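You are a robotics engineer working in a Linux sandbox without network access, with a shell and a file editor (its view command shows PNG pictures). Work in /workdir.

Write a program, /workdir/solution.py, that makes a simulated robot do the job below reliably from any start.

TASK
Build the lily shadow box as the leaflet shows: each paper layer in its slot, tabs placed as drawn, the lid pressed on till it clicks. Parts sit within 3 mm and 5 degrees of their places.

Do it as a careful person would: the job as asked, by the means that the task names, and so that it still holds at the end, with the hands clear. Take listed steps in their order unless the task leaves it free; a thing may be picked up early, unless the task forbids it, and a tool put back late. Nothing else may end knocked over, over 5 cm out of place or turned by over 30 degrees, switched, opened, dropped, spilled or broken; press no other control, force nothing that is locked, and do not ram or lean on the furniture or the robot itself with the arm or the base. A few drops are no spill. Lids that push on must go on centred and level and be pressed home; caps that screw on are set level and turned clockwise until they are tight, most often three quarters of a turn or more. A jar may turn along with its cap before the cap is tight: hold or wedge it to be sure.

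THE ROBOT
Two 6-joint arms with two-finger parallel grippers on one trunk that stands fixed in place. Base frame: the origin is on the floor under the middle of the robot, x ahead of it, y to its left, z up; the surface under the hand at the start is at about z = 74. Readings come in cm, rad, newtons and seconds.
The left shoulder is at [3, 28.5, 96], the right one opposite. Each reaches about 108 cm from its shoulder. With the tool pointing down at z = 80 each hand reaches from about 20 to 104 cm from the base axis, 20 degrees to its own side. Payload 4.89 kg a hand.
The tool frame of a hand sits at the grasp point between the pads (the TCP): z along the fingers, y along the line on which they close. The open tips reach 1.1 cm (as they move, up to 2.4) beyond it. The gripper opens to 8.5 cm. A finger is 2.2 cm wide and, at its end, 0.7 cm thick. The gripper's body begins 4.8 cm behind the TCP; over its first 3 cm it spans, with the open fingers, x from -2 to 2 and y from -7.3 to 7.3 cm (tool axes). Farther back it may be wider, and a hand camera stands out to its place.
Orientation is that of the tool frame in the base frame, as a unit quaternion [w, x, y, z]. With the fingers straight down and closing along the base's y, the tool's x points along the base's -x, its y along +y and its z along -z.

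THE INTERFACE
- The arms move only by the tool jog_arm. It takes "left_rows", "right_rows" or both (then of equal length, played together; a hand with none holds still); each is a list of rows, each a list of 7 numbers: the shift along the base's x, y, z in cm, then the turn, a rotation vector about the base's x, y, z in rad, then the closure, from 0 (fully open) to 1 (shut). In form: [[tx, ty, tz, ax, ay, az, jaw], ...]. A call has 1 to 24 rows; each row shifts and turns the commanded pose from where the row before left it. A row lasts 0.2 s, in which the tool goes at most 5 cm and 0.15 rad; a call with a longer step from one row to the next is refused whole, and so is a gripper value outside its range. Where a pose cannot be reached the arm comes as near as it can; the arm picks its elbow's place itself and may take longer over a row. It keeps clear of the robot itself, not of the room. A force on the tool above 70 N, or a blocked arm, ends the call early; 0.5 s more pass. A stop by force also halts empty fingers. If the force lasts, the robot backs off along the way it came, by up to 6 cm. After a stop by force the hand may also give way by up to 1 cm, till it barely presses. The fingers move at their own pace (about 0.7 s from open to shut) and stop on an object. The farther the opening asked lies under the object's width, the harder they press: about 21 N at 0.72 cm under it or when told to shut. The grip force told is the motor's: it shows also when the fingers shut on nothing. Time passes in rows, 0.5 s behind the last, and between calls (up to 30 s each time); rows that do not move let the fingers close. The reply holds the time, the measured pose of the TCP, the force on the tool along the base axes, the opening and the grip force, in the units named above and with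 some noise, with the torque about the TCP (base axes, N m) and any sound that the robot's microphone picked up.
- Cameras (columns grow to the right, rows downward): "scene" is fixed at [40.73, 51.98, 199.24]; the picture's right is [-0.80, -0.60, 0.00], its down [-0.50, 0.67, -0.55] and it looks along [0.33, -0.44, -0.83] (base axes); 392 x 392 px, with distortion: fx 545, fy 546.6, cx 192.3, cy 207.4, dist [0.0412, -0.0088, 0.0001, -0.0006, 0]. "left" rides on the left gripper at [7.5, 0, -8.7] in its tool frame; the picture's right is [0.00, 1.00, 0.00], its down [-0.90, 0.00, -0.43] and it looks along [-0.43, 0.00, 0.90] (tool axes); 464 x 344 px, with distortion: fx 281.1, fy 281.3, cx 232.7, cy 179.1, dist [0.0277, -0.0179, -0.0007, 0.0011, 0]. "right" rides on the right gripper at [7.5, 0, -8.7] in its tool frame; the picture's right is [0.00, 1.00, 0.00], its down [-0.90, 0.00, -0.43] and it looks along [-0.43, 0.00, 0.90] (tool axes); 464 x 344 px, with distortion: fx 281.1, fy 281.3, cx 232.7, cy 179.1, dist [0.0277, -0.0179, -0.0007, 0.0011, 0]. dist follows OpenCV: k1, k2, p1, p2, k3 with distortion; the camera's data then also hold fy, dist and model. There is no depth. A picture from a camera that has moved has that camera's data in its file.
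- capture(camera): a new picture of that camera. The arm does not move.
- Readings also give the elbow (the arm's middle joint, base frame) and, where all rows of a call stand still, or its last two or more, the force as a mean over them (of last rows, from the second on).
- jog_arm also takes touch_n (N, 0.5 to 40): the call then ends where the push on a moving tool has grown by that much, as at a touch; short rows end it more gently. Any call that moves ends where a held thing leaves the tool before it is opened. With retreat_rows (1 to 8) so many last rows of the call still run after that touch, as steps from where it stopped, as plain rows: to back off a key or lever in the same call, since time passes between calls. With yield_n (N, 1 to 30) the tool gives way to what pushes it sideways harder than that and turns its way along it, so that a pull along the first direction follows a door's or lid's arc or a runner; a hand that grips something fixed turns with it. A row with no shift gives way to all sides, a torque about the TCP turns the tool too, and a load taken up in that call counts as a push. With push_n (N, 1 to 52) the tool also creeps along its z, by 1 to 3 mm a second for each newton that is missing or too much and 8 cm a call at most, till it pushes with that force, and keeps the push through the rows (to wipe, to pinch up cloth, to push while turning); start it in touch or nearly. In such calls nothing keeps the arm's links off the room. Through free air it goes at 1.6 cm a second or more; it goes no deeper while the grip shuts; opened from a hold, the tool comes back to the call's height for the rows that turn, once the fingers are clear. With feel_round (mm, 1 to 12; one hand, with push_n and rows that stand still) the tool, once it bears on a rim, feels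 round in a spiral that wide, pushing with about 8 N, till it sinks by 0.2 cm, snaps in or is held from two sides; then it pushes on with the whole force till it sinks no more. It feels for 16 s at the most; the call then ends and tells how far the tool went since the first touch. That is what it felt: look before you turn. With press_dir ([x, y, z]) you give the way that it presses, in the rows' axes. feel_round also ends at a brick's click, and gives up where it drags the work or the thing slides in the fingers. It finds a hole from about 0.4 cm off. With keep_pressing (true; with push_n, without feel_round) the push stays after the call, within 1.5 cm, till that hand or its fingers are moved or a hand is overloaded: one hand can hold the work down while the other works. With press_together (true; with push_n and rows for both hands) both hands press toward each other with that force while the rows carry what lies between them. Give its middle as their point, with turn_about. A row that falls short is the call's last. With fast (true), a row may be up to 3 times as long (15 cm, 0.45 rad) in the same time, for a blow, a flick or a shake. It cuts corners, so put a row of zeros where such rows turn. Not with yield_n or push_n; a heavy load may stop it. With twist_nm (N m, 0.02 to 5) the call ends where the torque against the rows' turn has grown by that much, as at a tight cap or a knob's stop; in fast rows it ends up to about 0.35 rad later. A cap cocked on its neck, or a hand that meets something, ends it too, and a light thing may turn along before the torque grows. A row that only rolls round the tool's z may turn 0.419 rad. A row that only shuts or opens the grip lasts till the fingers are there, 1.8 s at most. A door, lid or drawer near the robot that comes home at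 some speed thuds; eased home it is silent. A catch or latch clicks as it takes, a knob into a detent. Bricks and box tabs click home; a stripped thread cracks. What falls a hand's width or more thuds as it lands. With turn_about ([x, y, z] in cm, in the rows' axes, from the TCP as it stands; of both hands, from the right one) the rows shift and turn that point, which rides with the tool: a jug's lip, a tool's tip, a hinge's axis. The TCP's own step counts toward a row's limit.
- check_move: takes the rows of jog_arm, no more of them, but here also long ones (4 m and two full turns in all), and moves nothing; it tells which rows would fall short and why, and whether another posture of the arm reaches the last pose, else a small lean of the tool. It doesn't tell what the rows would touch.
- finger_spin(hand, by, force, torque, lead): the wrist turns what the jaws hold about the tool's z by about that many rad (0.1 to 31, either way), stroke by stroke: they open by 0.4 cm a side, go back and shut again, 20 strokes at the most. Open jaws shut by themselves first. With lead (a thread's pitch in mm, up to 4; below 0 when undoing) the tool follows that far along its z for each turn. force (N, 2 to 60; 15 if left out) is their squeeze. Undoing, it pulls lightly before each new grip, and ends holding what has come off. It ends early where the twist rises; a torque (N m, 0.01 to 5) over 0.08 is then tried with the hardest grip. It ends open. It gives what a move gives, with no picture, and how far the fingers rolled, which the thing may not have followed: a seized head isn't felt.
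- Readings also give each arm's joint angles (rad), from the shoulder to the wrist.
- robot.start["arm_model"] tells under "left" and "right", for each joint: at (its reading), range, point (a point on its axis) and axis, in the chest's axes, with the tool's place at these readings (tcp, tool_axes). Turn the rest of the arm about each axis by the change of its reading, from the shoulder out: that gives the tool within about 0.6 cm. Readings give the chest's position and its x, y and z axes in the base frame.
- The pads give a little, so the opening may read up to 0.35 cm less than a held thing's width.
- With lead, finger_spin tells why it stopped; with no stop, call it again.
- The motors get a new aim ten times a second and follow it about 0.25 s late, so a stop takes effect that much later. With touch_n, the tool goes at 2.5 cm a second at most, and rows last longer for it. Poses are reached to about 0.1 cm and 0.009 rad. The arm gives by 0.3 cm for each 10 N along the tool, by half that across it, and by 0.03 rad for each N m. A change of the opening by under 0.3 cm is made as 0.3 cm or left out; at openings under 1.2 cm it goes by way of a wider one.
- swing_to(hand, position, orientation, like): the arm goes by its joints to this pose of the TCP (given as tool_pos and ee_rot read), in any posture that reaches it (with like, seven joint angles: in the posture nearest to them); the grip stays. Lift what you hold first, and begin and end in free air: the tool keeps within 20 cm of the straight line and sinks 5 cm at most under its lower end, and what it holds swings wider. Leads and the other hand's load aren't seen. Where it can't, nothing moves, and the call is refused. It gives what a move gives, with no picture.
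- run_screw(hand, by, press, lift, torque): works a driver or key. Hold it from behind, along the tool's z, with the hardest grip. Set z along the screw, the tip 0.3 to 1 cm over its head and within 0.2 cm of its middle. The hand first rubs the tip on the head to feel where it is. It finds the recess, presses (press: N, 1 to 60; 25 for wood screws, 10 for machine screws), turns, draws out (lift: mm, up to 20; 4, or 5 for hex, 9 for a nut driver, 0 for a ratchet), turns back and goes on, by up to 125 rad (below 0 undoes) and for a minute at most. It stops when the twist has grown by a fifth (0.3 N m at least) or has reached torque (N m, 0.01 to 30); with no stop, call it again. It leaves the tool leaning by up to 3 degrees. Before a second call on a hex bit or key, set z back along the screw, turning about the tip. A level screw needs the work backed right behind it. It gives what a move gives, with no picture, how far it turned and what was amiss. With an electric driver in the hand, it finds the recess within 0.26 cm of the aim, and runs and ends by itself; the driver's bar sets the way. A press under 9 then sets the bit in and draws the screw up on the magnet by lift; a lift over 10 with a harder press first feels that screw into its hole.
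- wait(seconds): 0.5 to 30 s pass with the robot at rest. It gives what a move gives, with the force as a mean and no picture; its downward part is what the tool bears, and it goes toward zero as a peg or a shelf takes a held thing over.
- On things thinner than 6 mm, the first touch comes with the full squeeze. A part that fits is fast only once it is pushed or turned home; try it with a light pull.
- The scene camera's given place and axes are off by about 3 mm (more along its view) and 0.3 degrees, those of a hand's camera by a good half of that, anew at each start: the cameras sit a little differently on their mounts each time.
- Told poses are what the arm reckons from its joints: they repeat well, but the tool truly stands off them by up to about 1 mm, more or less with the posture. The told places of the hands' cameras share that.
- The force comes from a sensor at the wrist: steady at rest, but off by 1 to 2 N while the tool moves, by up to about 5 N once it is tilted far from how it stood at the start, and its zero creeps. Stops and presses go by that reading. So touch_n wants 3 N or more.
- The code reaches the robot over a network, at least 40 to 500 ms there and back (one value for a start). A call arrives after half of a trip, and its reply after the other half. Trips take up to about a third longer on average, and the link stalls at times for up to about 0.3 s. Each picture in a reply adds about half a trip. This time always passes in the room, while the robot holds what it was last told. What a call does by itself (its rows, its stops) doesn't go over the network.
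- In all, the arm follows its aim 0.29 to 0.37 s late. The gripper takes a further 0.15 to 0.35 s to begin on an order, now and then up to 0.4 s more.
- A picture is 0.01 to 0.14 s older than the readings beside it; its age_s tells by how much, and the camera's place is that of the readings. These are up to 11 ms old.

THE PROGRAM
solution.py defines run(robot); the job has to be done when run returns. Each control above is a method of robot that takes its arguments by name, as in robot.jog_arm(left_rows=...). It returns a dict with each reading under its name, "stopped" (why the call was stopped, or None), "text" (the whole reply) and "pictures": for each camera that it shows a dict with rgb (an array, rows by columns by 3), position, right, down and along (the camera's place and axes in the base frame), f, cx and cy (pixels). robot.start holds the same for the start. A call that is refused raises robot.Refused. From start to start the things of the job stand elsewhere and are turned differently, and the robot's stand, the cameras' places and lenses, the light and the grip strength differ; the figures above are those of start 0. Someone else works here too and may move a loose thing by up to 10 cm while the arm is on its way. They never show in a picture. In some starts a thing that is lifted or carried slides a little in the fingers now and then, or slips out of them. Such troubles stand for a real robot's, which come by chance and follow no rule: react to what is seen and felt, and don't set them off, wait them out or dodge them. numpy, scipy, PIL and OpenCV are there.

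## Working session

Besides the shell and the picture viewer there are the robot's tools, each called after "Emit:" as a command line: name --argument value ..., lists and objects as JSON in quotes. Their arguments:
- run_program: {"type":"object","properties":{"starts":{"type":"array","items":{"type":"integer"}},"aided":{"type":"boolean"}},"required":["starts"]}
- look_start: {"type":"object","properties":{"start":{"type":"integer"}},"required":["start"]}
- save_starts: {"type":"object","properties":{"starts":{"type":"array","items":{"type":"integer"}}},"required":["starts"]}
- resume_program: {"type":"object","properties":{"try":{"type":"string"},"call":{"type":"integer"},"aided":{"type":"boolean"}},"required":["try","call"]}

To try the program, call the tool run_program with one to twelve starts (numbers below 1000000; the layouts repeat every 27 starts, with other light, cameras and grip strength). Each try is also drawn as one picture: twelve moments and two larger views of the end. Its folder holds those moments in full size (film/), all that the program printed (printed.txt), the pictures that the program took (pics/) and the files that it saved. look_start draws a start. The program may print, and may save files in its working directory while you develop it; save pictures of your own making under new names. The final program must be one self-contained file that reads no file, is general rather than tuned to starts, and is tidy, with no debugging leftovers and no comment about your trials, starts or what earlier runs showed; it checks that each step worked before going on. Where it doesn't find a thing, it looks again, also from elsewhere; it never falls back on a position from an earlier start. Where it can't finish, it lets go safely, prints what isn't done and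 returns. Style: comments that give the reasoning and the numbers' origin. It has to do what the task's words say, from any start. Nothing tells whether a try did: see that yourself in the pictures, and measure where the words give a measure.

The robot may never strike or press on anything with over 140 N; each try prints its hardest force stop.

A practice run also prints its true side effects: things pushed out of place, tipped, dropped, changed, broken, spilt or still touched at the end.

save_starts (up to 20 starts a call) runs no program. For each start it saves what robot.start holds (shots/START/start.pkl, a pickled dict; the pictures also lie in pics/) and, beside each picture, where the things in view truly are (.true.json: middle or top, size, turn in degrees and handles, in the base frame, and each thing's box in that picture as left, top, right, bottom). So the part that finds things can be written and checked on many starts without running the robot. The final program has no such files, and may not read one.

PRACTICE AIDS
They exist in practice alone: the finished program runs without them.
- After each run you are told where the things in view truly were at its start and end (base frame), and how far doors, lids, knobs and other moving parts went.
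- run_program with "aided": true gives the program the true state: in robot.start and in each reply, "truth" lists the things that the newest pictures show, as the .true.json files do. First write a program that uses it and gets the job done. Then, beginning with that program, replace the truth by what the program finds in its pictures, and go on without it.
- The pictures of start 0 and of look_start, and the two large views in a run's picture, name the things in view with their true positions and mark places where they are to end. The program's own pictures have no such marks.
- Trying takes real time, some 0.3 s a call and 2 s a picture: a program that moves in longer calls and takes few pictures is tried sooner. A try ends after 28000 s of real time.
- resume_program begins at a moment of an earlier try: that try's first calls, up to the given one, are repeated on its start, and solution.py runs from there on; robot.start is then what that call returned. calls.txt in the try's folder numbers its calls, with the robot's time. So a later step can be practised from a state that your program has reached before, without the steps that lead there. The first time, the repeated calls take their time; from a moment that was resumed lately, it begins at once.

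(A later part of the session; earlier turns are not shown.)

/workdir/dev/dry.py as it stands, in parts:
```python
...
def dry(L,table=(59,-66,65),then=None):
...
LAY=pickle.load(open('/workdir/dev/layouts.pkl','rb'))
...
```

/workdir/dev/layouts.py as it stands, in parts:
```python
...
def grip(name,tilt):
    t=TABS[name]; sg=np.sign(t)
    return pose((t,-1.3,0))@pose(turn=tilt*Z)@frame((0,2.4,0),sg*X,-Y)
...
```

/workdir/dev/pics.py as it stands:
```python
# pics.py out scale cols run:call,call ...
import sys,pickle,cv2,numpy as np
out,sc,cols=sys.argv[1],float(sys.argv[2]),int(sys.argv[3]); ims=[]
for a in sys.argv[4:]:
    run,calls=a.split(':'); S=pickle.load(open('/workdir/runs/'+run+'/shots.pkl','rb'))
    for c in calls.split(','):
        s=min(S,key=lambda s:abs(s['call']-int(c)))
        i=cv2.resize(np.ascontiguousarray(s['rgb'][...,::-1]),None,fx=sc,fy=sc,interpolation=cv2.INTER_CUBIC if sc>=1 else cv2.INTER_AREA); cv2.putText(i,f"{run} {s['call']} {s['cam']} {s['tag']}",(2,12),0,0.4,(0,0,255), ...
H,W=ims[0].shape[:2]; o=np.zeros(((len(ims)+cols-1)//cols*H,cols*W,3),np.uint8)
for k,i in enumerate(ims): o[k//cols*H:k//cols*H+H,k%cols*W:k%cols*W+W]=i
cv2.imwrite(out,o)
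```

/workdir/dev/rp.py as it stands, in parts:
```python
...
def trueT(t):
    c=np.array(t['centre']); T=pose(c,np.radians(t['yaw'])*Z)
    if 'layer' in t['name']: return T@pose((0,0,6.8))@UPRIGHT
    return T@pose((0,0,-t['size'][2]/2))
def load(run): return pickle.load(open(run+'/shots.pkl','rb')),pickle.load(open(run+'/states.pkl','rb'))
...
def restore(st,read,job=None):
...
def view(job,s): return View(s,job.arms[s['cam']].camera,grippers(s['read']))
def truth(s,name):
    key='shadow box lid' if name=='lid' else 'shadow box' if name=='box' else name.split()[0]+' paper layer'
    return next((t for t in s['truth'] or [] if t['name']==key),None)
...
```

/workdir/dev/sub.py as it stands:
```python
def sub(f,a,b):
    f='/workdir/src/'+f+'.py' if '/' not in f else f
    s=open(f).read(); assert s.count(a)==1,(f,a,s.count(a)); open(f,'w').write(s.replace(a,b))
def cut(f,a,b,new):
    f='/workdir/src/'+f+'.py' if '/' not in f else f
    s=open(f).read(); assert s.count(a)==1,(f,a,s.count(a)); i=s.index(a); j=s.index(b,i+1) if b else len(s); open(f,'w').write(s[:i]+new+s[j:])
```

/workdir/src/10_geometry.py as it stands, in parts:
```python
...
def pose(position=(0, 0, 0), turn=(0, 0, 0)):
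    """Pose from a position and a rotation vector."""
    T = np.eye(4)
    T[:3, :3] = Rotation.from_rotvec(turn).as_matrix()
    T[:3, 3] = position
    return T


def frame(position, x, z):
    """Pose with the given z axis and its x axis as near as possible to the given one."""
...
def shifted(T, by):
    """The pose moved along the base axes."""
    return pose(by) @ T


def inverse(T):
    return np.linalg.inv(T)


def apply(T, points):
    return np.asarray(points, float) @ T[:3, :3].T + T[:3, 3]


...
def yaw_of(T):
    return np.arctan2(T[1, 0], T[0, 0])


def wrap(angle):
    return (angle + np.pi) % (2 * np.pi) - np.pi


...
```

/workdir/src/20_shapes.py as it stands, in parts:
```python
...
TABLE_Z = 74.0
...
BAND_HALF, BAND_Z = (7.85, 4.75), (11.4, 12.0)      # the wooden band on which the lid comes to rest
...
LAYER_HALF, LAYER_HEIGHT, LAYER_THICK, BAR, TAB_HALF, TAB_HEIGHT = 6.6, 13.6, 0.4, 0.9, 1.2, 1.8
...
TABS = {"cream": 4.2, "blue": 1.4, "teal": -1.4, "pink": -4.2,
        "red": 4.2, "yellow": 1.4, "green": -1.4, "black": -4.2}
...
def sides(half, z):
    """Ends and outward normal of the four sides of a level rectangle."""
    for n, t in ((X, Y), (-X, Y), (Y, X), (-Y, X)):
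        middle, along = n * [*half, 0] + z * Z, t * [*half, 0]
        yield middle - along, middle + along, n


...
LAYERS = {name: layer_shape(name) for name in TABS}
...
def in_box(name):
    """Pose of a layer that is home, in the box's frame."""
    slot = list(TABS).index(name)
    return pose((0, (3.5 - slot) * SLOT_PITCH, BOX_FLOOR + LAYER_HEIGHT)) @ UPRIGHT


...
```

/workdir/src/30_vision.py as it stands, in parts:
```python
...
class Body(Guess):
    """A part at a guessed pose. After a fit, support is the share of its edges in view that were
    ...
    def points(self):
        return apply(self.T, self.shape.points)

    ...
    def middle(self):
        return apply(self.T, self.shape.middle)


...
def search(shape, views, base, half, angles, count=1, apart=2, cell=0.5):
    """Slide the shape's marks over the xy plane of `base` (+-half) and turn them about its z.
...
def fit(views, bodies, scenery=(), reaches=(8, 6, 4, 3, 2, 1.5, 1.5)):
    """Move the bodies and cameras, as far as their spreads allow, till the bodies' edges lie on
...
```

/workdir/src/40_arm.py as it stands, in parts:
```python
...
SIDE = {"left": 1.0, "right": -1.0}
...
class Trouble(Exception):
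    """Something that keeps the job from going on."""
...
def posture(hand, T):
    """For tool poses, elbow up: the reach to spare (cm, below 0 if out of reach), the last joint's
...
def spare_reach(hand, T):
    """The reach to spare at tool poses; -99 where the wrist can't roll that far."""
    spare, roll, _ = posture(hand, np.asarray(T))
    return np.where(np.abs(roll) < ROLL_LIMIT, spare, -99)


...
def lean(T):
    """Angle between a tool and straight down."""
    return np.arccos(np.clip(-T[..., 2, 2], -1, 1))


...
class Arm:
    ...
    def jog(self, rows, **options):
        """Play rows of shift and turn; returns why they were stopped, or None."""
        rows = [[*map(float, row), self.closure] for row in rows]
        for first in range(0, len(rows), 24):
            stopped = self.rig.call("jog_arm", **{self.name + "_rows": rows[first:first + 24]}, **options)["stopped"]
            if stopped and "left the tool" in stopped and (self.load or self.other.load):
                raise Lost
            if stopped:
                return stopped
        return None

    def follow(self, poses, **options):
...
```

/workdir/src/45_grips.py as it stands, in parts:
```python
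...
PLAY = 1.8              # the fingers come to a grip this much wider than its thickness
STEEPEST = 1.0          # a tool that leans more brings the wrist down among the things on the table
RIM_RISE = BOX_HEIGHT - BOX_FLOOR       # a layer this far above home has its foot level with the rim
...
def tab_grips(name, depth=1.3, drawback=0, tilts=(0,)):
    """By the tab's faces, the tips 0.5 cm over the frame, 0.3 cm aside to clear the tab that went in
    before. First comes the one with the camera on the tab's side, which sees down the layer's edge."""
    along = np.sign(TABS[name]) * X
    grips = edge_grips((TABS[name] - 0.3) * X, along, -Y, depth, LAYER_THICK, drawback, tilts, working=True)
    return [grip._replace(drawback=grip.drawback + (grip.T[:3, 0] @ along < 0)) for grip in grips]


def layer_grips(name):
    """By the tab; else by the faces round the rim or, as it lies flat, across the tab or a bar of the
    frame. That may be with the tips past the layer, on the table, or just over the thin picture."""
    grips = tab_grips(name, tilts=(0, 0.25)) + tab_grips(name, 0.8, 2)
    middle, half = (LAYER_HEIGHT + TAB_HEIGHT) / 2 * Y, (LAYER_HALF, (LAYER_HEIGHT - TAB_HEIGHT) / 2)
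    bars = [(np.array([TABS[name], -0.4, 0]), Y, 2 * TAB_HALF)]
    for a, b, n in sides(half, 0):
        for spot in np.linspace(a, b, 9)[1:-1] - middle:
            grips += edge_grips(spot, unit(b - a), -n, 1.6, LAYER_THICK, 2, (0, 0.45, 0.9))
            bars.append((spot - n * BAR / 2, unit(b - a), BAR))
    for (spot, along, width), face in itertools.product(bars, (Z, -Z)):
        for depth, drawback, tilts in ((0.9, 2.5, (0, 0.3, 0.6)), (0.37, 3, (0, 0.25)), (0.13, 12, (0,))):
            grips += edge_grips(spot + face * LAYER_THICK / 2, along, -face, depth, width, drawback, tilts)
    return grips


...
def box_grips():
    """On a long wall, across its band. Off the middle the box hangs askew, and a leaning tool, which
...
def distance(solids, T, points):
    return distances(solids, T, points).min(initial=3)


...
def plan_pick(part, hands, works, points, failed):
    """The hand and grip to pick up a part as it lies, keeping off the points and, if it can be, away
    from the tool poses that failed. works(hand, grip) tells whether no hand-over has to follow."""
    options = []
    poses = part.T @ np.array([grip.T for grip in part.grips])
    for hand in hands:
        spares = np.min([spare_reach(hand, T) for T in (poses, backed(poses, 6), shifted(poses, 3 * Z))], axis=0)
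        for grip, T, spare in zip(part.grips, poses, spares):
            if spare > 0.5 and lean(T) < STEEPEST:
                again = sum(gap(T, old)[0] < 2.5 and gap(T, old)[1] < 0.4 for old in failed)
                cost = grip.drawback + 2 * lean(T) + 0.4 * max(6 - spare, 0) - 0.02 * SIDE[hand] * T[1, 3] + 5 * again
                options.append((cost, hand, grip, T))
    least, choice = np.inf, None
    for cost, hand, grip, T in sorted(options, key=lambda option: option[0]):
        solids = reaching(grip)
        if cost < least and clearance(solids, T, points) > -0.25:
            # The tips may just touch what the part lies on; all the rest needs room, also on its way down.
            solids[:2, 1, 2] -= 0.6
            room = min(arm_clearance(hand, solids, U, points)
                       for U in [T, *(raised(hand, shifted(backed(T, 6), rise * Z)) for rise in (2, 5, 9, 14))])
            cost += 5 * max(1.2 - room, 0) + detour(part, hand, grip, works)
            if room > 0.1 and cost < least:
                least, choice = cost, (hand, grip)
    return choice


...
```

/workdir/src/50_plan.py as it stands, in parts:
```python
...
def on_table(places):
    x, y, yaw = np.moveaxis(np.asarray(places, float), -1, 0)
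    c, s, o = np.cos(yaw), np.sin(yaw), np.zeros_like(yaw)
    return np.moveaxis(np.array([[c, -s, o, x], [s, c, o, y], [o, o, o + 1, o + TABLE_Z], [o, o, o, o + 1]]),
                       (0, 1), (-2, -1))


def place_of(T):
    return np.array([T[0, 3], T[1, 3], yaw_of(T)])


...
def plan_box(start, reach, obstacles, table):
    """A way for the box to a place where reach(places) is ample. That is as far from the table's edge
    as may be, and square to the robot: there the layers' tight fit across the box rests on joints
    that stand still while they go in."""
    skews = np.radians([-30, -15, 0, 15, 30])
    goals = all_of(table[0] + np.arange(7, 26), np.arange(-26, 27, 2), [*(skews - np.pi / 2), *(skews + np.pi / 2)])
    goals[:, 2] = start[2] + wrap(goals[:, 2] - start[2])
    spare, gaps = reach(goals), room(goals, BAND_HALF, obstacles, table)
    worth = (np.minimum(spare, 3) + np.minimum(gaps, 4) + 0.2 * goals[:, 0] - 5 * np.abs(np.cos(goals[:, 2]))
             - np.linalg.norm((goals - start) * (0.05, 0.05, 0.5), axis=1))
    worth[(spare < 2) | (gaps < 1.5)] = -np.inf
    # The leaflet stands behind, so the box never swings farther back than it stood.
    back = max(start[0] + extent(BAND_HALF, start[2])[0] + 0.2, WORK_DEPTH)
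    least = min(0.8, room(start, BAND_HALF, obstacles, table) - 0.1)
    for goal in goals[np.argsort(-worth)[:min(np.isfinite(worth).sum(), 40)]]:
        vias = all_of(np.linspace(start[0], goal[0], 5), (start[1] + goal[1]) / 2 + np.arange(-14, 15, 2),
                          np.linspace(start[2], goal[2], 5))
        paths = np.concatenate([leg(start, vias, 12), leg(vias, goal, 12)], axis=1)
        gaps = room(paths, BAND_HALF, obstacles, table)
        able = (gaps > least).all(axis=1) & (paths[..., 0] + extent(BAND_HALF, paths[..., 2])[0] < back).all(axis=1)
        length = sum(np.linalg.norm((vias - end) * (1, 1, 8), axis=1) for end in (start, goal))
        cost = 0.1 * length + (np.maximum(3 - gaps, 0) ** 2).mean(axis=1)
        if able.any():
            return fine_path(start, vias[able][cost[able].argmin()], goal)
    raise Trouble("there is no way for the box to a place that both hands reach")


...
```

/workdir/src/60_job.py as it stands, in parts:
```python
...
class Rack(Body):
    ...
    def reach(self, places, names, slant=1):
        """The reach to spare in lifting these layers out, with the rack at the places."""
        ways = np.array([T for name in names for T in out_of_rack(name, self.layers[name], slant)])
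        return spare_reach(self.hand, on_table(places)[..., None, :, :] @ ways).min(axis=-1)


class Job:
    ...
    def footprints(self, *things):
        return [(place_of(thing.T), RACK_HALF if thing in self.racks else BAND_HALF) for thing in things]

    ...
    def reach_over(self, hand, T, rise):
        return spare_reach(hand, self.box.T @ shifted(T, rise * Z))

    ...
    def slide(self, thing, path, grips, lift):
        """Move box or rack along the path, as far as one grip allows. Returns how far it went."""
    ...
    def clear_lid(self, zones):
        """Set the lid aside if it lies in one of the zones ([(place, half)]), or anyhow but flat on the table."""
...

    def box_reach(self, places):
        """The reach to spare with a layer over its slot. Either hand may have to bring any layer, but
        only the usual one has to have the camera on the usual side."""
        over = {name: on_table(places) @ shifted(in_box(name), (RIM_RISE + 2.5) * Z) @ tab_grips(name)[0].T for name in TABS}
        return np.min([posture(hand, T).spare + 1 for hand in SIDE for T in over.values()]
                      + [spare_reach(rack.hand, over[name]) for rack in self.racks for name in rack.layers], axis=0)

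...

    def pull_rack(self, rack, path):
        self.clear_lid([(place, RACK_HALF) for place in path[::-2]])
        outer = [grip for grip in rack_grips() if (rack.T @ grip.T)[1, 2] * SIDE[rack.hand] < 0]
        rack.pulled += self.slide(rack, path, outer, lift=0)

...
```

```bash
cd /workdir; cat > dev/t40.py <<'EOF'
exec(open('/workdir/dev/rp.py').read())
centre = pose((0, -(LAYER_HEIGHT + TAB_HEIGHT) / 2, 0))
ways = [centre @ pose(turn=k * np.pi / 2 * Z) @ inverse(centre) for k in range(4)]
res={}
for run in sys.argv[1:]:
    S,ST=load(run)
    for i,s in enumerate(S[:-1]):
        if s['tag']=='sight<hold_over_box' and S[i+1]['tag']==s['tag'] and S[i+1]['call']==s['call']+1:
            st=[x for n,x in ST if x['call']<=s['call']][-1]
            if len(st['built'])>=8: continue
            name=list(TABS)[len(st['built'])]
            t=truth(S[i+1],name)
            if not t or t['centre'][2]<92: continue
            st=dict(st,layer=None)
            job=restore(st,s['read']); V=[view(job,s),view(job,S[i+1])]
            T=trueT(t)
            sc=[search(LAYERS[name],V,T@w,(1,1),[0])[0][0] for w in ways]
            res.setdefault(name,[]).append((round(sc[0]-max(sc[1:]),2),round(sc[0],2),run[5:],s['call'],t['tilt']))
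for n,r in res.items(): r.sort(); print(n,len(r),r[:2],'median',r[len(r)//2][:2])
EOF
python3 dev/t40.py runs/017_* runs/018_*
```

```text
cream 11 [(-0.14, 0.37, '018_start10', 269, 3), (-0.02, 0.51, '017_start3', 80, 0)] median (0.06, 0.63)
blue 11 [(0.29, 0.78, '017_start19', 103, 0), (0.34, 0.83, '017_start2', 102, 0)] median (0.37, 0.83)
teal 9 [(-0.14, 0.17, '018_start8', 274, 90), (-0.05, 0.71, '017_start3', 152, 0)] median (-0.01, 0.75)
pink 8 [(0.24, 0.87, '017_start2', 165, 3), (0.26, 0.94, '017_start19', 181, 0)] median (0.28, 0.99)
red 14 [(0.14, 0.39, '017_start11', 310, 12), (0.14, 0.56, '017_start19', 268, 7)] median (0.25, 0.93)
yellow 7 [(-0.12, 0.64, '017_start2', 230, 0), (-0.04, 0.71, '018_start6', 299, 0)] median (-0.02, 0.77)
green 8 [(0.08, 0.78, '017_start19', 453, 0), (0.13, 0.75, '017_start25', 389, 0)] median (0.15, 0.72)
black 7 [(0.02, 0.84, '017_start19', 484, 0), (0.06, 0.64, '017_start7', 330, 0)] median (0.07, 0.83)
```

```bash
cd /workdir; python3 dev/pics.py view/a.png 1 3 017_start3:152,153 018_start6:300 018_start8:274,275 017_start3:81
```

```text
(no output)
```

View /workdir/view/a.png

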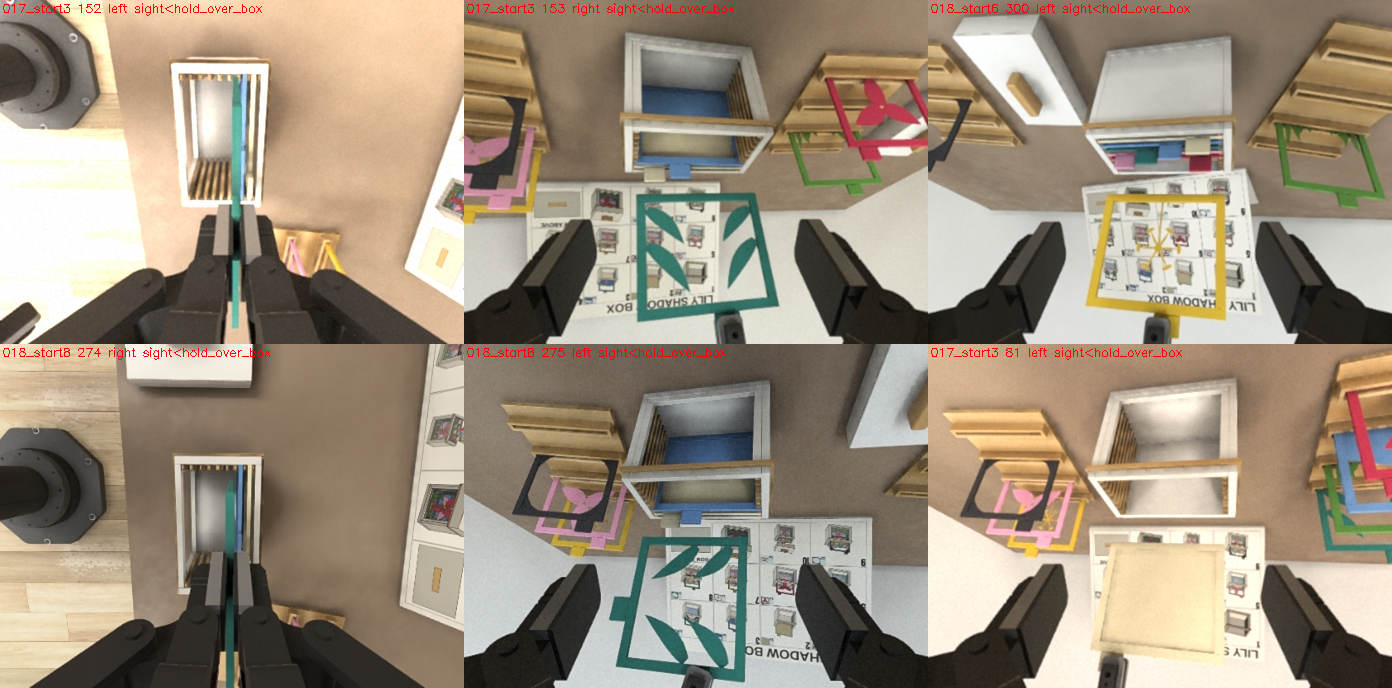

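```bash
cd /workdir; sed -i 's/V=\[view(job,s),view(job,S\[i+1\])\]/V=[view(job,S[i+1])]/' dev/t40.py; python3 dev/t40.py runs/017_* runs/018_*; grep -h "sight teal" runs/018_start8/log.txt | tail -12 | cut -c1-120
```

```text
cream 11 [(-0.17, 0.41, '018_start10', 269, 3), (-0.07, 0.5, '017_start3', 80, 0)] median (0.01, 0.71)
blue 11 [(0.35, 1.05, '017_start19', 103, 0), (0.47, 1.1, '017_start2', 102, 0)] median (0.48, 1.19)
teal 9 [(-0.19, 0.2, '018_start8', 274, 90), (-0.07, 0.9, '017_start3', 152, 0)] median (-0.02, 0.96)
pink 8 [(0.17, 1.07, '017_start2', 165, 3), (0.18, 1.17, '017_start19', 181, 0)] median (0.21, 1.2)
red 14 [(-0.0, 0.45, '017_start11', 310, 12), (0.05, 0.99, '017_start2', 197, 0)] median (0.18, 0.72)
yellow 7 [(-0.14, 0.81, '017_start2', 230, 0), (-0.02, 0.95, '017_start19', 368, 0)] median (-0.02, 0.97)
green 8 [(0.09, 0.93, '017_start19', 453, 0), (0.14, 0.99, '017_start19', 399, 0)] median (0.17, 0.97)
black 7 [(-0.1, 0.94, '017_start19', 484, 0), (-0.03, 0.87, '017_start7', 330, 0)] median (-0.02, 1.02)
279   sight teal -0.12 0.57 ['1.00'] [-1.29  0.   -0.19 -0.    0.11 -0.  ] ERR [-0.02  0.22  0.07] tilt 0/90
279   sight teal 0.25 0.33 ['0.99'] [ 0.8   0.    0.33  0.   -0.12  0.  ] ERR [-0.    3.49  0.04] tilt 8/90
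279   sight teal -0.25 0.38 ['0.98'] [-0.16 -0.   -0.24  0.    0.05 -0.  ] ERR [-0.02 -0.22  0.74] tilt 11/90
279   sight teal 0.4 0.33 ['0.99'] [ 0.21  0.   -0.14  0.   -0.02  0.  ] ERR [0.01 4.75 0.62] tilt 22/90
279   sight teal -0.4 0.30 ['0.97'] [ 0.18 -0.    0.1   0.    0.03 -0.  ] ERR [-0.03 -1.07  1.02] tilt 21/90
282   sight teal 0 0.65 ['0.97'] [-0.02  0.   -0.31 -0.    0.01 -0.  ] ERR [-0.03  1.53  0.61] tilt 1/90
282   sight teal 0.12 0.65 ['0.97'] [-0.03  0.   -0.3  -0.   -0.11 -0.  ] ERR [-0.03  1.52  0.6 ] tilt 1/90
282   sight teal -0.12 0.58 ['0.97'] [-0.98  0.   -1.67 -0.    0.13  0.  ] ERR [-0.04  0.21  1.68] tilt 0/90
282   sight teal 0.25 0.35 ['0.96'] [-0.15  0.   -0.44 -0.    0.06  0.  ] ERR [-0.02  3.8   0.81] tilt 18/90
282   sight teal -0.25 0.37 ['0.96'] [-0.3  -0.   -0.81 -0.    0.11 -0.  ] ERR [-0.04 -0.08  1.24] tilt 8/90
282   sight teal 0.4 0.34 ['0.96'] [-0.3   0.   -0.34  0.   -0.02  0.  ] ERR [-0.02  4.24  0.81] tilt 22/90
282   sight teal -0.4 0.38 ['0.96'] [-0.18 -0.   -0.77 -0.    0.25  0.  ] ERR [-0.04 -0.05  1.26] tilt 9/90
```

```bash
cd /workdir; sed -i 's/for k in range(4)\]/for k in (0,1,3)]/' dev/t40.py; python3 dev/t40.py runs/017_* runs/018_*; grep -h "sight" runs/017_*/log.txt runs/018_*/log.txt | awk '$4==0 && /\[.[01]/ {print $3, $5}' | sort -k1,1 -k2,2n | awk '{a[$1]=a[$1]" "$2; n[$1]++} END{for(k in a) print k, n[k], substr(a[k],1,70)}'
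```

```text
cream 11 [(-0.17, 0.41, '018_start10', 269, 3), (-0.06, 0.5, '017_start3', 80, 0)] median (0.15, 0.68)
blue 11 [(0.49, 1.05, '017_start19', 103, 0), (0.51, 1.03, '018_start1', 156, 0)] median (0.61, 1.17)
teal 9 [(-0.19, 0.2, '018_start8', 274, 90), (0.34, 0.9, '017_start3', 152, 0)] median (0.4, 0.87)
pink 8 [(0.43, 1.07, '017_start2', 165, 3), (0.53, 1.17, '017_start19', 181, 0)] median (0.56, 1.2)
red 14 [(-0.0, 0.45, '017_start11', 310, 12), (0.14, 0.58, '017_start11', 363, 9)] median (0.51, 1.11)
yellow 7 [(0.35, 0.81, '017_start2', 230, 0), (0.48, 0.95, '017_start19', 368, 0)] median (0.5, 0.97)
green 8 [(0.38, 0.94, '017_start7', 298, 0), (0.42, 0.93, '017_start19', 453, 0)] median (0.45, 1.02)
black 7 [(0.38, 0.87, '017_start7', 330, 0), (0.39, 0.94, '017_start19', 484, 0)] median (0.48, 0.98)
red 8  0.80 0.86 0.89 0.90 0.91 0.92 0.94 0.96
lid 28  0.95 0.96 0.96 0.96 0.96 0.97 0.97 0.97 0.97 0.98 0.98 0.98 0.98 0.98
yellow 6  0.83 0.90 0.94 0.95 0.95 0.98
cream 27  0.42 0.47 0.48 0.69 0.70 0.75 0.78 0.79 0.79 0.80 0.81 0.81 0.81 0.82
pink 6  0.77 0.78 0.83 0.90 0.90 0.93
black 8  0.67 0.81 0.86 0.87 0.87 0.92 0.94 0.95
teal 11  0.65 0.66 0.74 0.85 0.86 0.87 0.90 0.90 0.93 0.94 0.95
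green 8  0.82 0.83 0.90 0.92 0.94 0.96 0.96 0.96
blue 17  0.82 0.85 0.86 0.86 0.86 0.87 0.87 0.88 0.90 0.91 0.91 0.92 0.92 0.94
```

```bash
cd /workdir; grep -H "sight cream 0 " runs/017_*/log.txt runs/018_*/log.txt | awk '$5<0.76' | cut -c6-150; python3 dev/pics.py view/a.png 1 2 018_start10:269,270
```

```text
018_start10/log.txt:182   sight cream 0 0.48 [] [ 0.02 -0.08  0.11 -0.01 -0.04  0.  ] ERR [-0.23  0.05  0.13] tilt 78/76
018_start10/log.txt:235   sight cream 0 0.69 [] [ 0.11 -0.14  0.04 -0.   -0.01 -0.02] ERR [-0.23  0.08 -0.02] tilt 76/78
018_start10/log.txt:238   sight cream 0 0.47 [] [ 0.24 -0.03 -0.06 -0.02 -0.05 -0.01] ERR [-0.15 -0.01  0.17] tilt 80/78
018_start10/log.txt:279   sight cream 0 0.70 ['0.97'] [-0.   -0.    0.03  0.   -0.    0.  ] ERR [-0.01 -0.07  0.02] tilt 0/0
018_start6/log.txt: 59   sight cream 0 0.75 ['0.99'] [ 0.31  0.   -0.09  0.   -0.01  0.  ] ERR [-0.09  0.02  0.03] tilt 1/0
018_start6/log.txt: 63   sight cream 0 0.79 ['1.00'] [-0.02  0.   -0.13 -0.    0.01  0.  ] ERR [-0.08 -0.02  0.1 ] tilt 0/0
018_start6/log.txt: 67   sight cream 0 0.81 ['0.98'] [ 0.02  0.    0.07  0.   -0.01  0.  ] ERR [-0.08  0.03  0.07] tilt 0/0
018_start8/log.txt: 73   sight cream 0 0.86 ['0.99'] [ 0.23 -0.   -0.17 -0.    0.    0.  ] ERR [ 0.01 -0.12  0.06] tilt 0/0
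018_start8/log.txt: 77   sight cream 0 0.86 ['0.93'] [-0.02  0.   -0.07 -0.   -0.01  0.  ] ERR [ 0.02 -0.02  0.16] tilt 1/0
018_start8/log.txt: 82   sight cream 0 0.84 ['0.99'] [-0.01  0.    0.01 -0.    0.    0.  ] ERR [-0.02  0.    0.1 ] tilt 0/0
018_start9/log.txt:120   sight cream 0 0.42 [] [-0.36  0.33  0.52  0.06  0.05  0.04] ERR [ 0.09  0.34 -0.31] tilt 75/76
```

View /workdir/view/a.png

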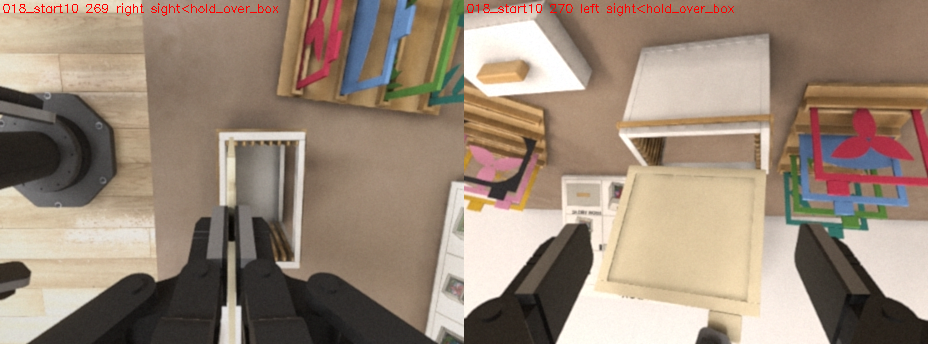

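```bash
cd /workdir; python3 - <<'EOF'
s=open('dev/t40.py').read()
s=s.replace("sc=[search(LAYERS[name],V,T@w,(1,1),[0])[0][0] for w in ways]","""sc=[]
            for w in ways:
                b=Body(LAYERS[name],T@w,(0.6,0.6,0.1,0,0,0.05),T@centre); fit(V,[b],[job.box]); sc.append(b.support)""").replace("V=[view(job,S[i+1])]","V=[view(job,s),view(job,S[i+1])]")
open('dev/t40.py','w').write(s)
EOF
python3 dev/t40.py runs/017_* runs/018_*
```

```text
cream 11 [(np.float64(0.12), np.float64(0.84), '018_start8', 72, 0), (np.float64(0.16), np.float64(0.68), '017_start3', 80, 0)] median (np.float64(0.25), np.float64(0.8))
blue 11 [(np.float64(-0.08), np.float64(0.66), '018_start4', 188, 0), (np.float64(0.12), np.float64(0.87), '017_start2', 102, 0)] median (np.float64(0.29), np.float64(0.95))
teal 9 [(np.float64(-0.0), np.float64(0.24), '018_start8', 274, 90), (np.float64(0.1), np.float64(0.81), '017_start2', 133, 0)] median (np.float64(0.22), np.float64(0.94))
pink 8 [(np.float64(0.07), np.float64(0.79), '018_start6', 172, 1), (np.float64(0.17), np.float64(0.91), '017_start25', 288, 0)] median (np.float64(0.27), np.float64(0.92))
red 14 [(np.float64(0.12), np.float64(0.92), '017_start19', 321, 0), (np.float64(0.14), np.float64(0.82), '017_start11', 369, 1)] median (np.float64(0.26), np.float64(0.98))
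yellow 7 [(np.float64(0.24), np.float64(0.94), '017_start7', 262, 1), (np.float64(0.25), np.float64(0.95), '018_start1', 381, 0)] median (np.float64(0.26), np.float64(0.92))
green 8 [(np.float64(0.18), np.float64(0.93), '017_start19', 399, 0), (np.float64(0.2), np.float64(0.9), '017_start2', 295, 0)] median (np.float64(0.24), np.float64(0.96))
black 7 [(np.float64(0.15), np.float64(0.79), '017_start7', 330, 0), (np.float64(0.25), np.float64(0.87), '018_start1', 504, 0)] median (np.float64(0.29), np.float64(0.91))
```

```bash
cd /workdir; for r in 4 9 10; do echo == $r; grep -nE "TEST DROP|NO GRIP|pick |PICK|fallen|Not done|set down" runs/018_start$r/log.txt | cut -c1-150 | tail -9; done; python3 - <<'EOF'
import pickle
for r in (4,9,10):
    ST=pickle.load(open(f'/workdir/runs/018_start{r}/states.pkl','rb'))
    print(r,[(n[:4],s['call']) for n,s in ST][-12:])
EOF
```

```text
== 4
373:418   fallen teal 0.52 sup 0.44 [85.52 20.75 84.86] ERR [-2.78 -5.45  3.66] tilt 144/21
384:426   fallen teal 0.37 sup 0.28 [87.23 22.53 82.55] ERR [-1.07 -3.67  1.35] tilt 139/21
398:436   fallen teal 0.74 sup 0.61 [88.77 24.82 79.77] ERR [ 0.47 -1.38 -1.43] tilt 90/21
409:444   fallen teal 0.97 sup 0.77 [88.71 26.21 80.16] ERR [ 0.41  0.01 -1.04] tilt 159/21
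410:444   NO GRIP
424:454   fallen teal 0.44 sup 0.35 [85.65 19.09 83.27] ERR [-2.65 -7.11  2.07] tilt 150/21
435:462   fallen teal 0.39 sup 0.29 [86.68 18.81 81.63] ERR [-1.62 -7.39  0.43] tilt 151/21
449:472   fallen teal 0.50 sup 0.37 [88.97 26.37 80.27] ERR [ 0.67  0.17 -0.93] tilt 158/21
460:480   fallen teal 0.91 sup 0.76 [88.32 26.19 81.08] ERR [ 0.02 -0.01 -0.12] tilt 21/21
== 9
233:364   fallen cream 1.42 sup 0.92 [93.08  8.74 74.7 ] ERR [-0.02 -0.06  0.1 ] tilt 93/93
234:364   pick cream left thick 0.9 drawback 12.0 [ -3.3  -13.15  -2.47] lean 0.06
236:375   PICK FAILED 2.68
250:388   fallen cream 1.36 sup 0.98 [93.08  8.69 74.76] ERR [-0.02 -0.11  0.16] tilt 93/93
261:396   fallen cream 1.28 sup 0.92 [93.06  8.72 74.7 ] ERR [-0.04 -0.08  0.1 ] tilt 94/93
262:396   pick cream left thick 0.9 drawback 12.0 [  0.   -13.15  -2.47] lean 0.06
264:406   PICK FAILED 2.68
278:419   fallen cream 1.44 sup 0.99 [93.17  8.66 74.77] ERR [-0.03 -0.04  0.17] tilt 93/93
289:427   fallen cream 1.35 sup 0.93 [93.16  8.68 74.72] ERR [-0.04 -0.02  0.12] tilt 93/93
== 10
298:431   NO GRIP
312:441   fallen teal 1.40 sup 0.98 [105.26  14.19  74.23] ERR [ 0.06 -0.21  0.03] tilt 90/90
323:449   fallen teal 1.52 sup 0.97 [105.38  14.21  74.15] ERR [ 0.18 -0.19 -0.05] tilt 90/90
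324:449   NO GRIP
338:459   fallen teal 1.49 sup 0.98 [105.3   14.19  74.19] ERR [ 0.1  -0.21 -0.01] tilt 90/90
349:467   fallen teal 1.55 sup 0.95 [105.39  14.21  74.16] ERR [ 0.19 -0.19 -0.04] tilt 90/90
350:467   NO GRIP
364:477   fallen teal 1.47 sup 0.98 [105.26  14.21  74.24] ERR [ 0.06 -0.19  0.04] tilt 90/90
375:485   fallen teal 1.56 sup 0.97 [105.37  14.22  74.16] ERR [ 0.17 -0.18 -0.04] tilt 90/90
4 [('buil', 136), ('find', 156), ('pick', 176), ('buil', 207), ('find', 226), ('pick', 264), ('find', 264), ('find', 300), ('find', 336), ('find', 372), ('find', 408), ('find', 444)]
9 [('find', 80), ('pick', 100), ('find', 137), ('pick', 159), ('find', 213), ('pick', 235), ('find', 247), ('find', 279), ('find', 311), ('find', 344), ('find', 376), ('find', 407)]
10 [('find', 197), ('pick', 219), ('buil', 288), ('buil', 320), ('find', 357), ('pick', 377), ('find', 377), ('find', 395), ('find', 413), ('find', 431), ('find', 449), ('find', 467)]
```

```bash
cd /workdir; python3 dev/pics.py view/a.png 1 3 018_start4:258,260,264 018_start9:390,394 018_start10:445
```

```text
(no output)
```

View /workdir/view/a.png

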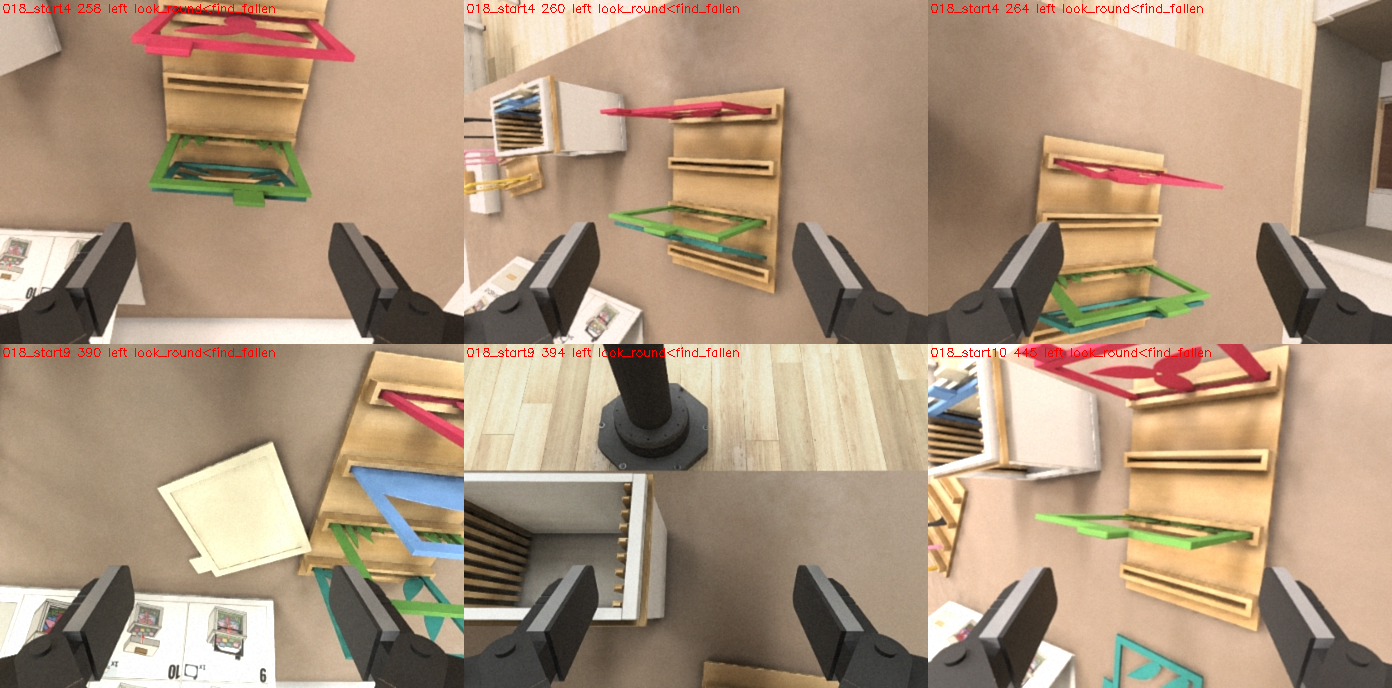

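```bash
cd /workdir; cat > /tmp/e3.py <<'EOF'
exec(open('/workdir/dev/sub.py').read())
# --- box reach in levels
cut('60_job','    def box_reach(self, places):','    def pull_rack','''    def box_reach(self, places, both):
        """The reach to spare with the layers over their slots, for the hands on their sides. It is
        better if both hands reach, as either may have to bring a layer that has fallen."""
        over = {name: on_table(places) @ shifted(in_box(name), (RIM_RISE + 2.5) * Z) @ tab_grips(name)[0].T for name in TABS}
        spares = np.min([[posture(hand, T).spare + 1 for hand in SIDE] for T in over.values()], axis=0)
        return np.min([spares.min(axis=0) if both else spares.max(axis=0)]
                      + [spare_reach(rack.hand, over[name]) for rack in self.racks for name in rack.layers], axis=0)

    def bring_box(self):
        """Draw the box to where the hands reach it."""
        for _ in range(6):
            start = place_of(self.box.T)
            for both in (True, False):
                if self.box_reach(start, both) > 1.3 and abs(np.cos(start[2])) < 0.6:
                    return
                path = plan_box(start, lambda places: self.box_reach(places, both), self.footprints(*self.racks), self.table)
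                if path is not None:
                    break
            else:
                break
            if self.lid not in [arm.load for arm in self.arms.values()]:
                self.clear_lid([(place, BAND_HALF) for place in path[::-2]])
            self.slide(self.box, path, box_grips(), lift=0.5)
        raise Trouble("the box can't be brought within reach")

''')
sub('50_plan','''    raise Trouble("there is no way for the box to a place that both hands reach")
''','''    return None
''')
sub('50_plan','''    """A way for the box to a place where reach(places) is ample. That is as far from the table's edge
    as may be, and square to the robot: there the layers' tight fit across the box rests on joints
    that stand still while they go in."""''','''    """A way for the box, if there is one, to a place where reach(places) is ample. That is as far from
    the table's edge as may be, and square to the robot: there the layers' tight fit across the box
    rests on joints that stand still while they go in."""''')
EOF
python3 /tmp/e3.py; python3 dev/dry.py 0 1
cat > dev/falls.py <<'EOF'
# synthetic fallen poses of layers, for testing the grip planner
exec(open('/workdir/dev/dry.py').read())
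def snap(job): return dict(box=job.box.T,lid=job.lid.T,table=job.table,built=list(job.built),closed=False,layer=None,racks=[(r.T,dict(r.layers),r.pulled.copy()) for r in job.racks],cams={})
out=[]; rng=np.random.default_rng(1)
_ins=Job.insert_layer
def ins(job,arm):
    name=job.layer.name; st=snap(job); shape=LAYERS[name]; pts=job.points()
    T0=START[0]; goal=job.box.T@in_box(name)
    for k in range(4):
        t=0 if k<3 else rng.uniform(0.1,0.9)
        for _ in range(20):
            yaw=wrap(yaw_of(goal)-yaw_of(T0))*t+rng.normal(0,0.12)
            foot=apply(T0,(rng.normal(0,1),-LAYER_HEIGHT,rng.uniform(-2.5,2.5)))*(1-t)+t*goal[:3,3]; foot[2]=TABLE_Z+0.05
            F=np.eye(4); F[:3,:3]=pose(turn=yaw*Z)[:3,:3]@T0[:3,:3]; F[:3,3]=foot
            up=pose((0,LAYER_HEIGHT,0))
            while distance(shape.pieces,F@up,pts)<0.02 and F[2,3]<78: F=shifted(F,0.15*Z)
            if F[2,3]<78: break
        else: continue
        s=rng.choice([-1,1]); far=pts[np.linalg.norm(np.cross(pts-F[:3,3],F[:3,0]),axis=1)>2.5]
        for a in np.arange(0,2,0.02):
            T=F@pose(turn=s*a*X)@up
            if distance(shape.pieces,T,far)<0.05 or apply(T,(0,-1.8,0))[2]<TABLE_Z+0.25: break
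        if a>1.3 and rng.random()<0.5:   # slides on a little
            U=shifted(T,np.append(rng.uniform(0,4)*T[:2,1],0))
            if distance(shape.pieces,U,pts)>-0.05: T=U
        T=shifted(T,max(TABLE_Z-apply(T,shape.points)[:,2].min(),0)*Z)
        if apply(T,shape.middle)[0]>59: out.append((CUR[0],name,st,T,k<3))
    _ins(job,arm)
Job.insert_layer=ins
START=[0];CUR=[0]
_g=Arm.grasp
def g(self,part,grip): START[0]=part.T; return _g(self,part,grip)
Arm.grasp=g
for s in range(0,27,2): CUR[0]=s; dry(LAY[s])
pickle.dump(out,open('/workdir/dev/falls.pkl','wb')); print(len(out))
EOF
time python3 dev/falls.py
```

```text
0 ok box [ 66. -12. -90.] slides ['b37/37'] lid 1 over 0 [] [] 9s
1 ok box [ 73.   0. -90.] slides ['b23/23'] lid 1 over 0 [] [] 8s
417
real	2m27.850s
user	2m27.334s
sys	0m0.389s
```

```bash
cd /workdir; cat > dev/t41.py <<'EOF'
exec(open('/workdir/dev/rp.py').read())
if os.environ.get('PATCH'): exec(open(os.environ['PATCH']).read())
F=pickle.load(open('/workdir/dev/falls.pkl','rb'))
def setup(c):
    s,name,st,T,near=c
    job=restore(dict(st,layer=(name,T)),{}); part=job.layer
    def works(hand,grip): return grip.working and max(job.reach_over(hand,h@grip.T,RIM_RISE+2) for h in part.homes)>0.3
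    return job,part,works
if sys.argv[0].endswith('t41.py'):
    from collections import Counter
    C=Counter(); bad=[]; t0=time.time()
    for i,c in enumerate(F):
        job,part,works=setup(c)
        ch=plan_pick(part,job.arms,works,job.points(but=part),[])
        tilt=np.degrees(np.arccos(part.T[2,1])); kind='steep' if tilt<45 else 'low' if tilt<85 else 'flat'
        r='none' if not ch else 'tab' if ch[1].working else 'face' if ch[1].thickness<0.5 else 'pinch12' if ch[1].drawback>=12 else 'across'
        C[kind,r]+=1
        if r in('none','pinch12'): bad.append((i,c[1],round(tilt),part.middle.round().tolist()))
    print(sorted(C.items()),'%.0fs'%(time.time()-t0)); print(len(bad),bad[:int(os.environ.get('N',12))]); pickle.dump([b[0] for b in bad],open('/tmp/bad.pkl','wb'))
EOF
python3 dev/t41.py
```

```text
Still running in the background as job /tmp/bash_jobs.1000/261f5f0fd6ba (pid 5002).
```

```bash
sleep 120; cat /tmp/bash_jobs.1000/261f5f0fd6ba/stdout /tmp/bash_jobs.1000/261f5f0fd6ba/rc
```

```text
cat: /tmp/bash_jobs.1000/261f5f0fd6ba/rc: No such file or directory
```

```bash
kill -- -$(cat /tmp/bash_jobs.1000/261f5f0fd6ba/pid); cd /workdir; export OMP_NUM_THREADS=1; cat > /tmp/p.py <<'EOF'
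exec(open('/workdir/dev/t41.py').read())
import cProfile,pstats
def f():
  for c in F[:6]:
    t0=time.time(); job,part,works=setup(c); t1=time.time()
    ch=plan_pick(part,job.arms,works,job.points(but=part),[]); print(c[1],len(part.grips),'%.1f %.1f'%(t1-t0,time.time()-t1),ch and (ch[0],ch[1].thickness,ch[1].drawback))
cProfile.run('f()','/tmp/prof'); pstats.Stats('/tmp/prof').sort_stats('cumtime').print_stats(12)
EOF
timeout 300 python3 /tmp/p.py | cut -c1-130 | grep -v '^$' | head -30
```

```text
cream 396 0.4 0.1 ('right', 0.4, np.int64(0))
cream 396 0.0 1.2 ('right', 2.4, 3)
cream 396 0.0 0.3 ('right', 2.4, 3.75)
cream 396 0.0 1.0 ('right', 0.9, 12)
blue 576 0.3 2.1 ('left', 0.9, np.float64(4.3))
blue 576 0.0 1.3 ('left', 0.9, np.float64(4.3))
Sun Dec 27 21:23:53 2026    /tmp/prof
         4335406 function calls (4333034 primitive calls) in 6.849 seconds
   Ordered by: cumulative time
   List reduced from 220 to 12 due to restriction <12>
   ncalls  tottime  percall  cumtime  percall filename:lineno(function)
        1    0.000    0.000    6.861    6.861 {built-in method builtins.exec}
        1    0.000    0.000    6.861    6.861 <string>:1(<module>)
        1    0.001    0.001    6.861    6.861 /tmp/p.py:3(f)
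        6    0.006    0.001    6.039    1.006 <string>:141(plan_pick)
 2878/568    0.002    0.000    3.003    0.005 {built-in method builtins.min}
      924    0.001    0.000    3.002    0.003 <string>:159(<genexpr>)
      770    0.510    0.001    3.001    0.004 <string>:114(arm_clearance)
    50748    1.224    0.000    2.383    0.000 <string>:23(posture)
      770    0.002    0.000    2.348    0.003 <string>:160(<genexpr>)
      616    0.027    0.000    2.331    0.004 <string>:52(raised)
     4413    0.003    0.000    1.820    0.000 <string>:105(distance)
     4413    0.635    0.000    1.809    0.000 <string>:97(distances)
```

```bash
cd /workdir; cat > /tmp/e4.py <<'EOF'
exec(open('/workdir/dev/sub.py').read())
sub('45_grips','STEEPEST = 1.0          # a tool that leans more brings the wrist down among the things on the table','STEEPEST = 1.35         # a tool that leans more brings the wrist down to the table')
sub('45_grips','''    frame. That may be with the tips past the layer, on the table, or just over the thin picture."""''','''    frame, with the tips past the layer or on the table."""''')
sub('45_grips','1.6, LAYER_THICK, 2, (0, 0.45, 0.9))\n            bars','1.6, LAYER_THICK, 2, (0, 0.3, 0.6, 0.9))\n            bars')
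sub('45_grips','((0.9, 2.5, (0, 0.3, 0.6)), (0.37, 3, (0, 0.25)), (0.13, 12, (0,))):','((0.9, 2.5, (0, 0.3, 0.6)), (0.37, 3, (0, 0.25))):')
EOF
python3 /tmp/e4.py; python3 - <<'EOF'
s=open('/workdir/dev/t41.py').read()
s=s[:s.index("if sys.argv[0].endswith")]+'''def one(i):
    c=F[i]; job,part,works=setup(c)
    ch=plan_pick(part,job.arms,works,job.points(but=part),[])
    tilt=np.degrees(np.arccos(part.T[2,1])); kind='steep' if tilt<45 else 'low' if tilt<85 else 'flat'
    r='none' if not ch else 'tab' if ch[1].working else 'face' if ch[1].thickness<0.5 else 'across'
    return kind,r,(i,c[1],round(tilt),part.middle.round().tolist())
if sys.argv[0].endswith('t41.py'):
    from collections import Counter
    from multiprocessing import Pool
    t0=time.time(); R=Pool(2).map(one,range(0,len(F),int(sys.argv[1])),4); bad=[r[2] for r in R if r[1]=='none']
    print(sorted(Counter(r[:2] for r in R).items()),'%.0fs'%(time.time()-t0)); print(len(bad),bad[:30]); pickle.dump([b[0] for b in bad],open('/tmp/bad.pkl','wb'))
'''
open('/workdir/dev/t41.py','w').write(s)
EOF
OMP_NUM_THREADS=1 timeout 550 python3 dev/t41.py 3
```

```text
[(('flat', 'across'), 50), (('low', 'across'), 20), (('low', 'tab'), 9), (('steep', 'across'), 18), (('steep', 'face'), 16), (('steep', 'tab'), 26)] 140s
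0 []
```

```bash
cd /workdir; python3 - <<'EOF'
exec(open('/workdir/dev/sub.py').read())
sub('45_grips','''                cost = grip.drawback + 2 * lean(T) + 0.4 * max(6 - spare, 0) - 0.02 * SIDE[hand] * T[1, 3] + 5 * again
                options.append((cost, hand, grip, T))''','''                cost = grip.drawback + 2 * lean(T) + 10 * max(lean(T) - 1, 0) + 0.4 * max(6 - spare, 0) + 5 * again
                options.append((cost - 0.02 * SIDE[hand] * T[1, 3], hand, grip, T))''')
EOF
cat > dev/t42.py <<'EOF'
exec(open('/workdir/dev/rp.py').read())
def case(run,call):
    S,ST=load('/workdir/runs/'+run); st=next(s for n,s in ST if s['call']==call and n=='pick_up')
    st=dict(st,layer=st['layer'] and (st['layer'][0].split()[0],st['layer'][1]))
    job=restore(st,S[st['shots']-1]['read']); part=job.layer or job.lid
    def works(hand,grip): return grip.working and max(job.reach_over(hand,h@grip.T,RIM_RISE+2) for h in part.homes)>0.3
    return job,part,works
if sys.argv[0].endswith('t42.py'):
  for a in sys.argv[1:]:
    job,part,works=case(a.split(':')[0],int(a.split(':')[1])); t0=time.time()
    ch=plan_pick(part,job.arms,works,job.points(but=part),[])
    print(a,part.middle,ch and (ch[0],ch[1].thickness,ch[1].drawback,ch[1].T[:3,3],lean(part.T@ch[1].T),(part.T@ch[1].T)[:3,2:].T,posture(ch[0],part.T@ch[1].T).joints),'%.0fs'%(time.time()-t0))
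EOF
python3 dev/t42.py 018_start4:264 018_start9:235 018_start10:377
```

```text
018_start4:264 [88.6  26.7  80.53] None 3s
018_start9:235 [93.26  8.78 74.7 ] None 0s
018_start10:377 [105.37  14.22  74.27] None 0s
```

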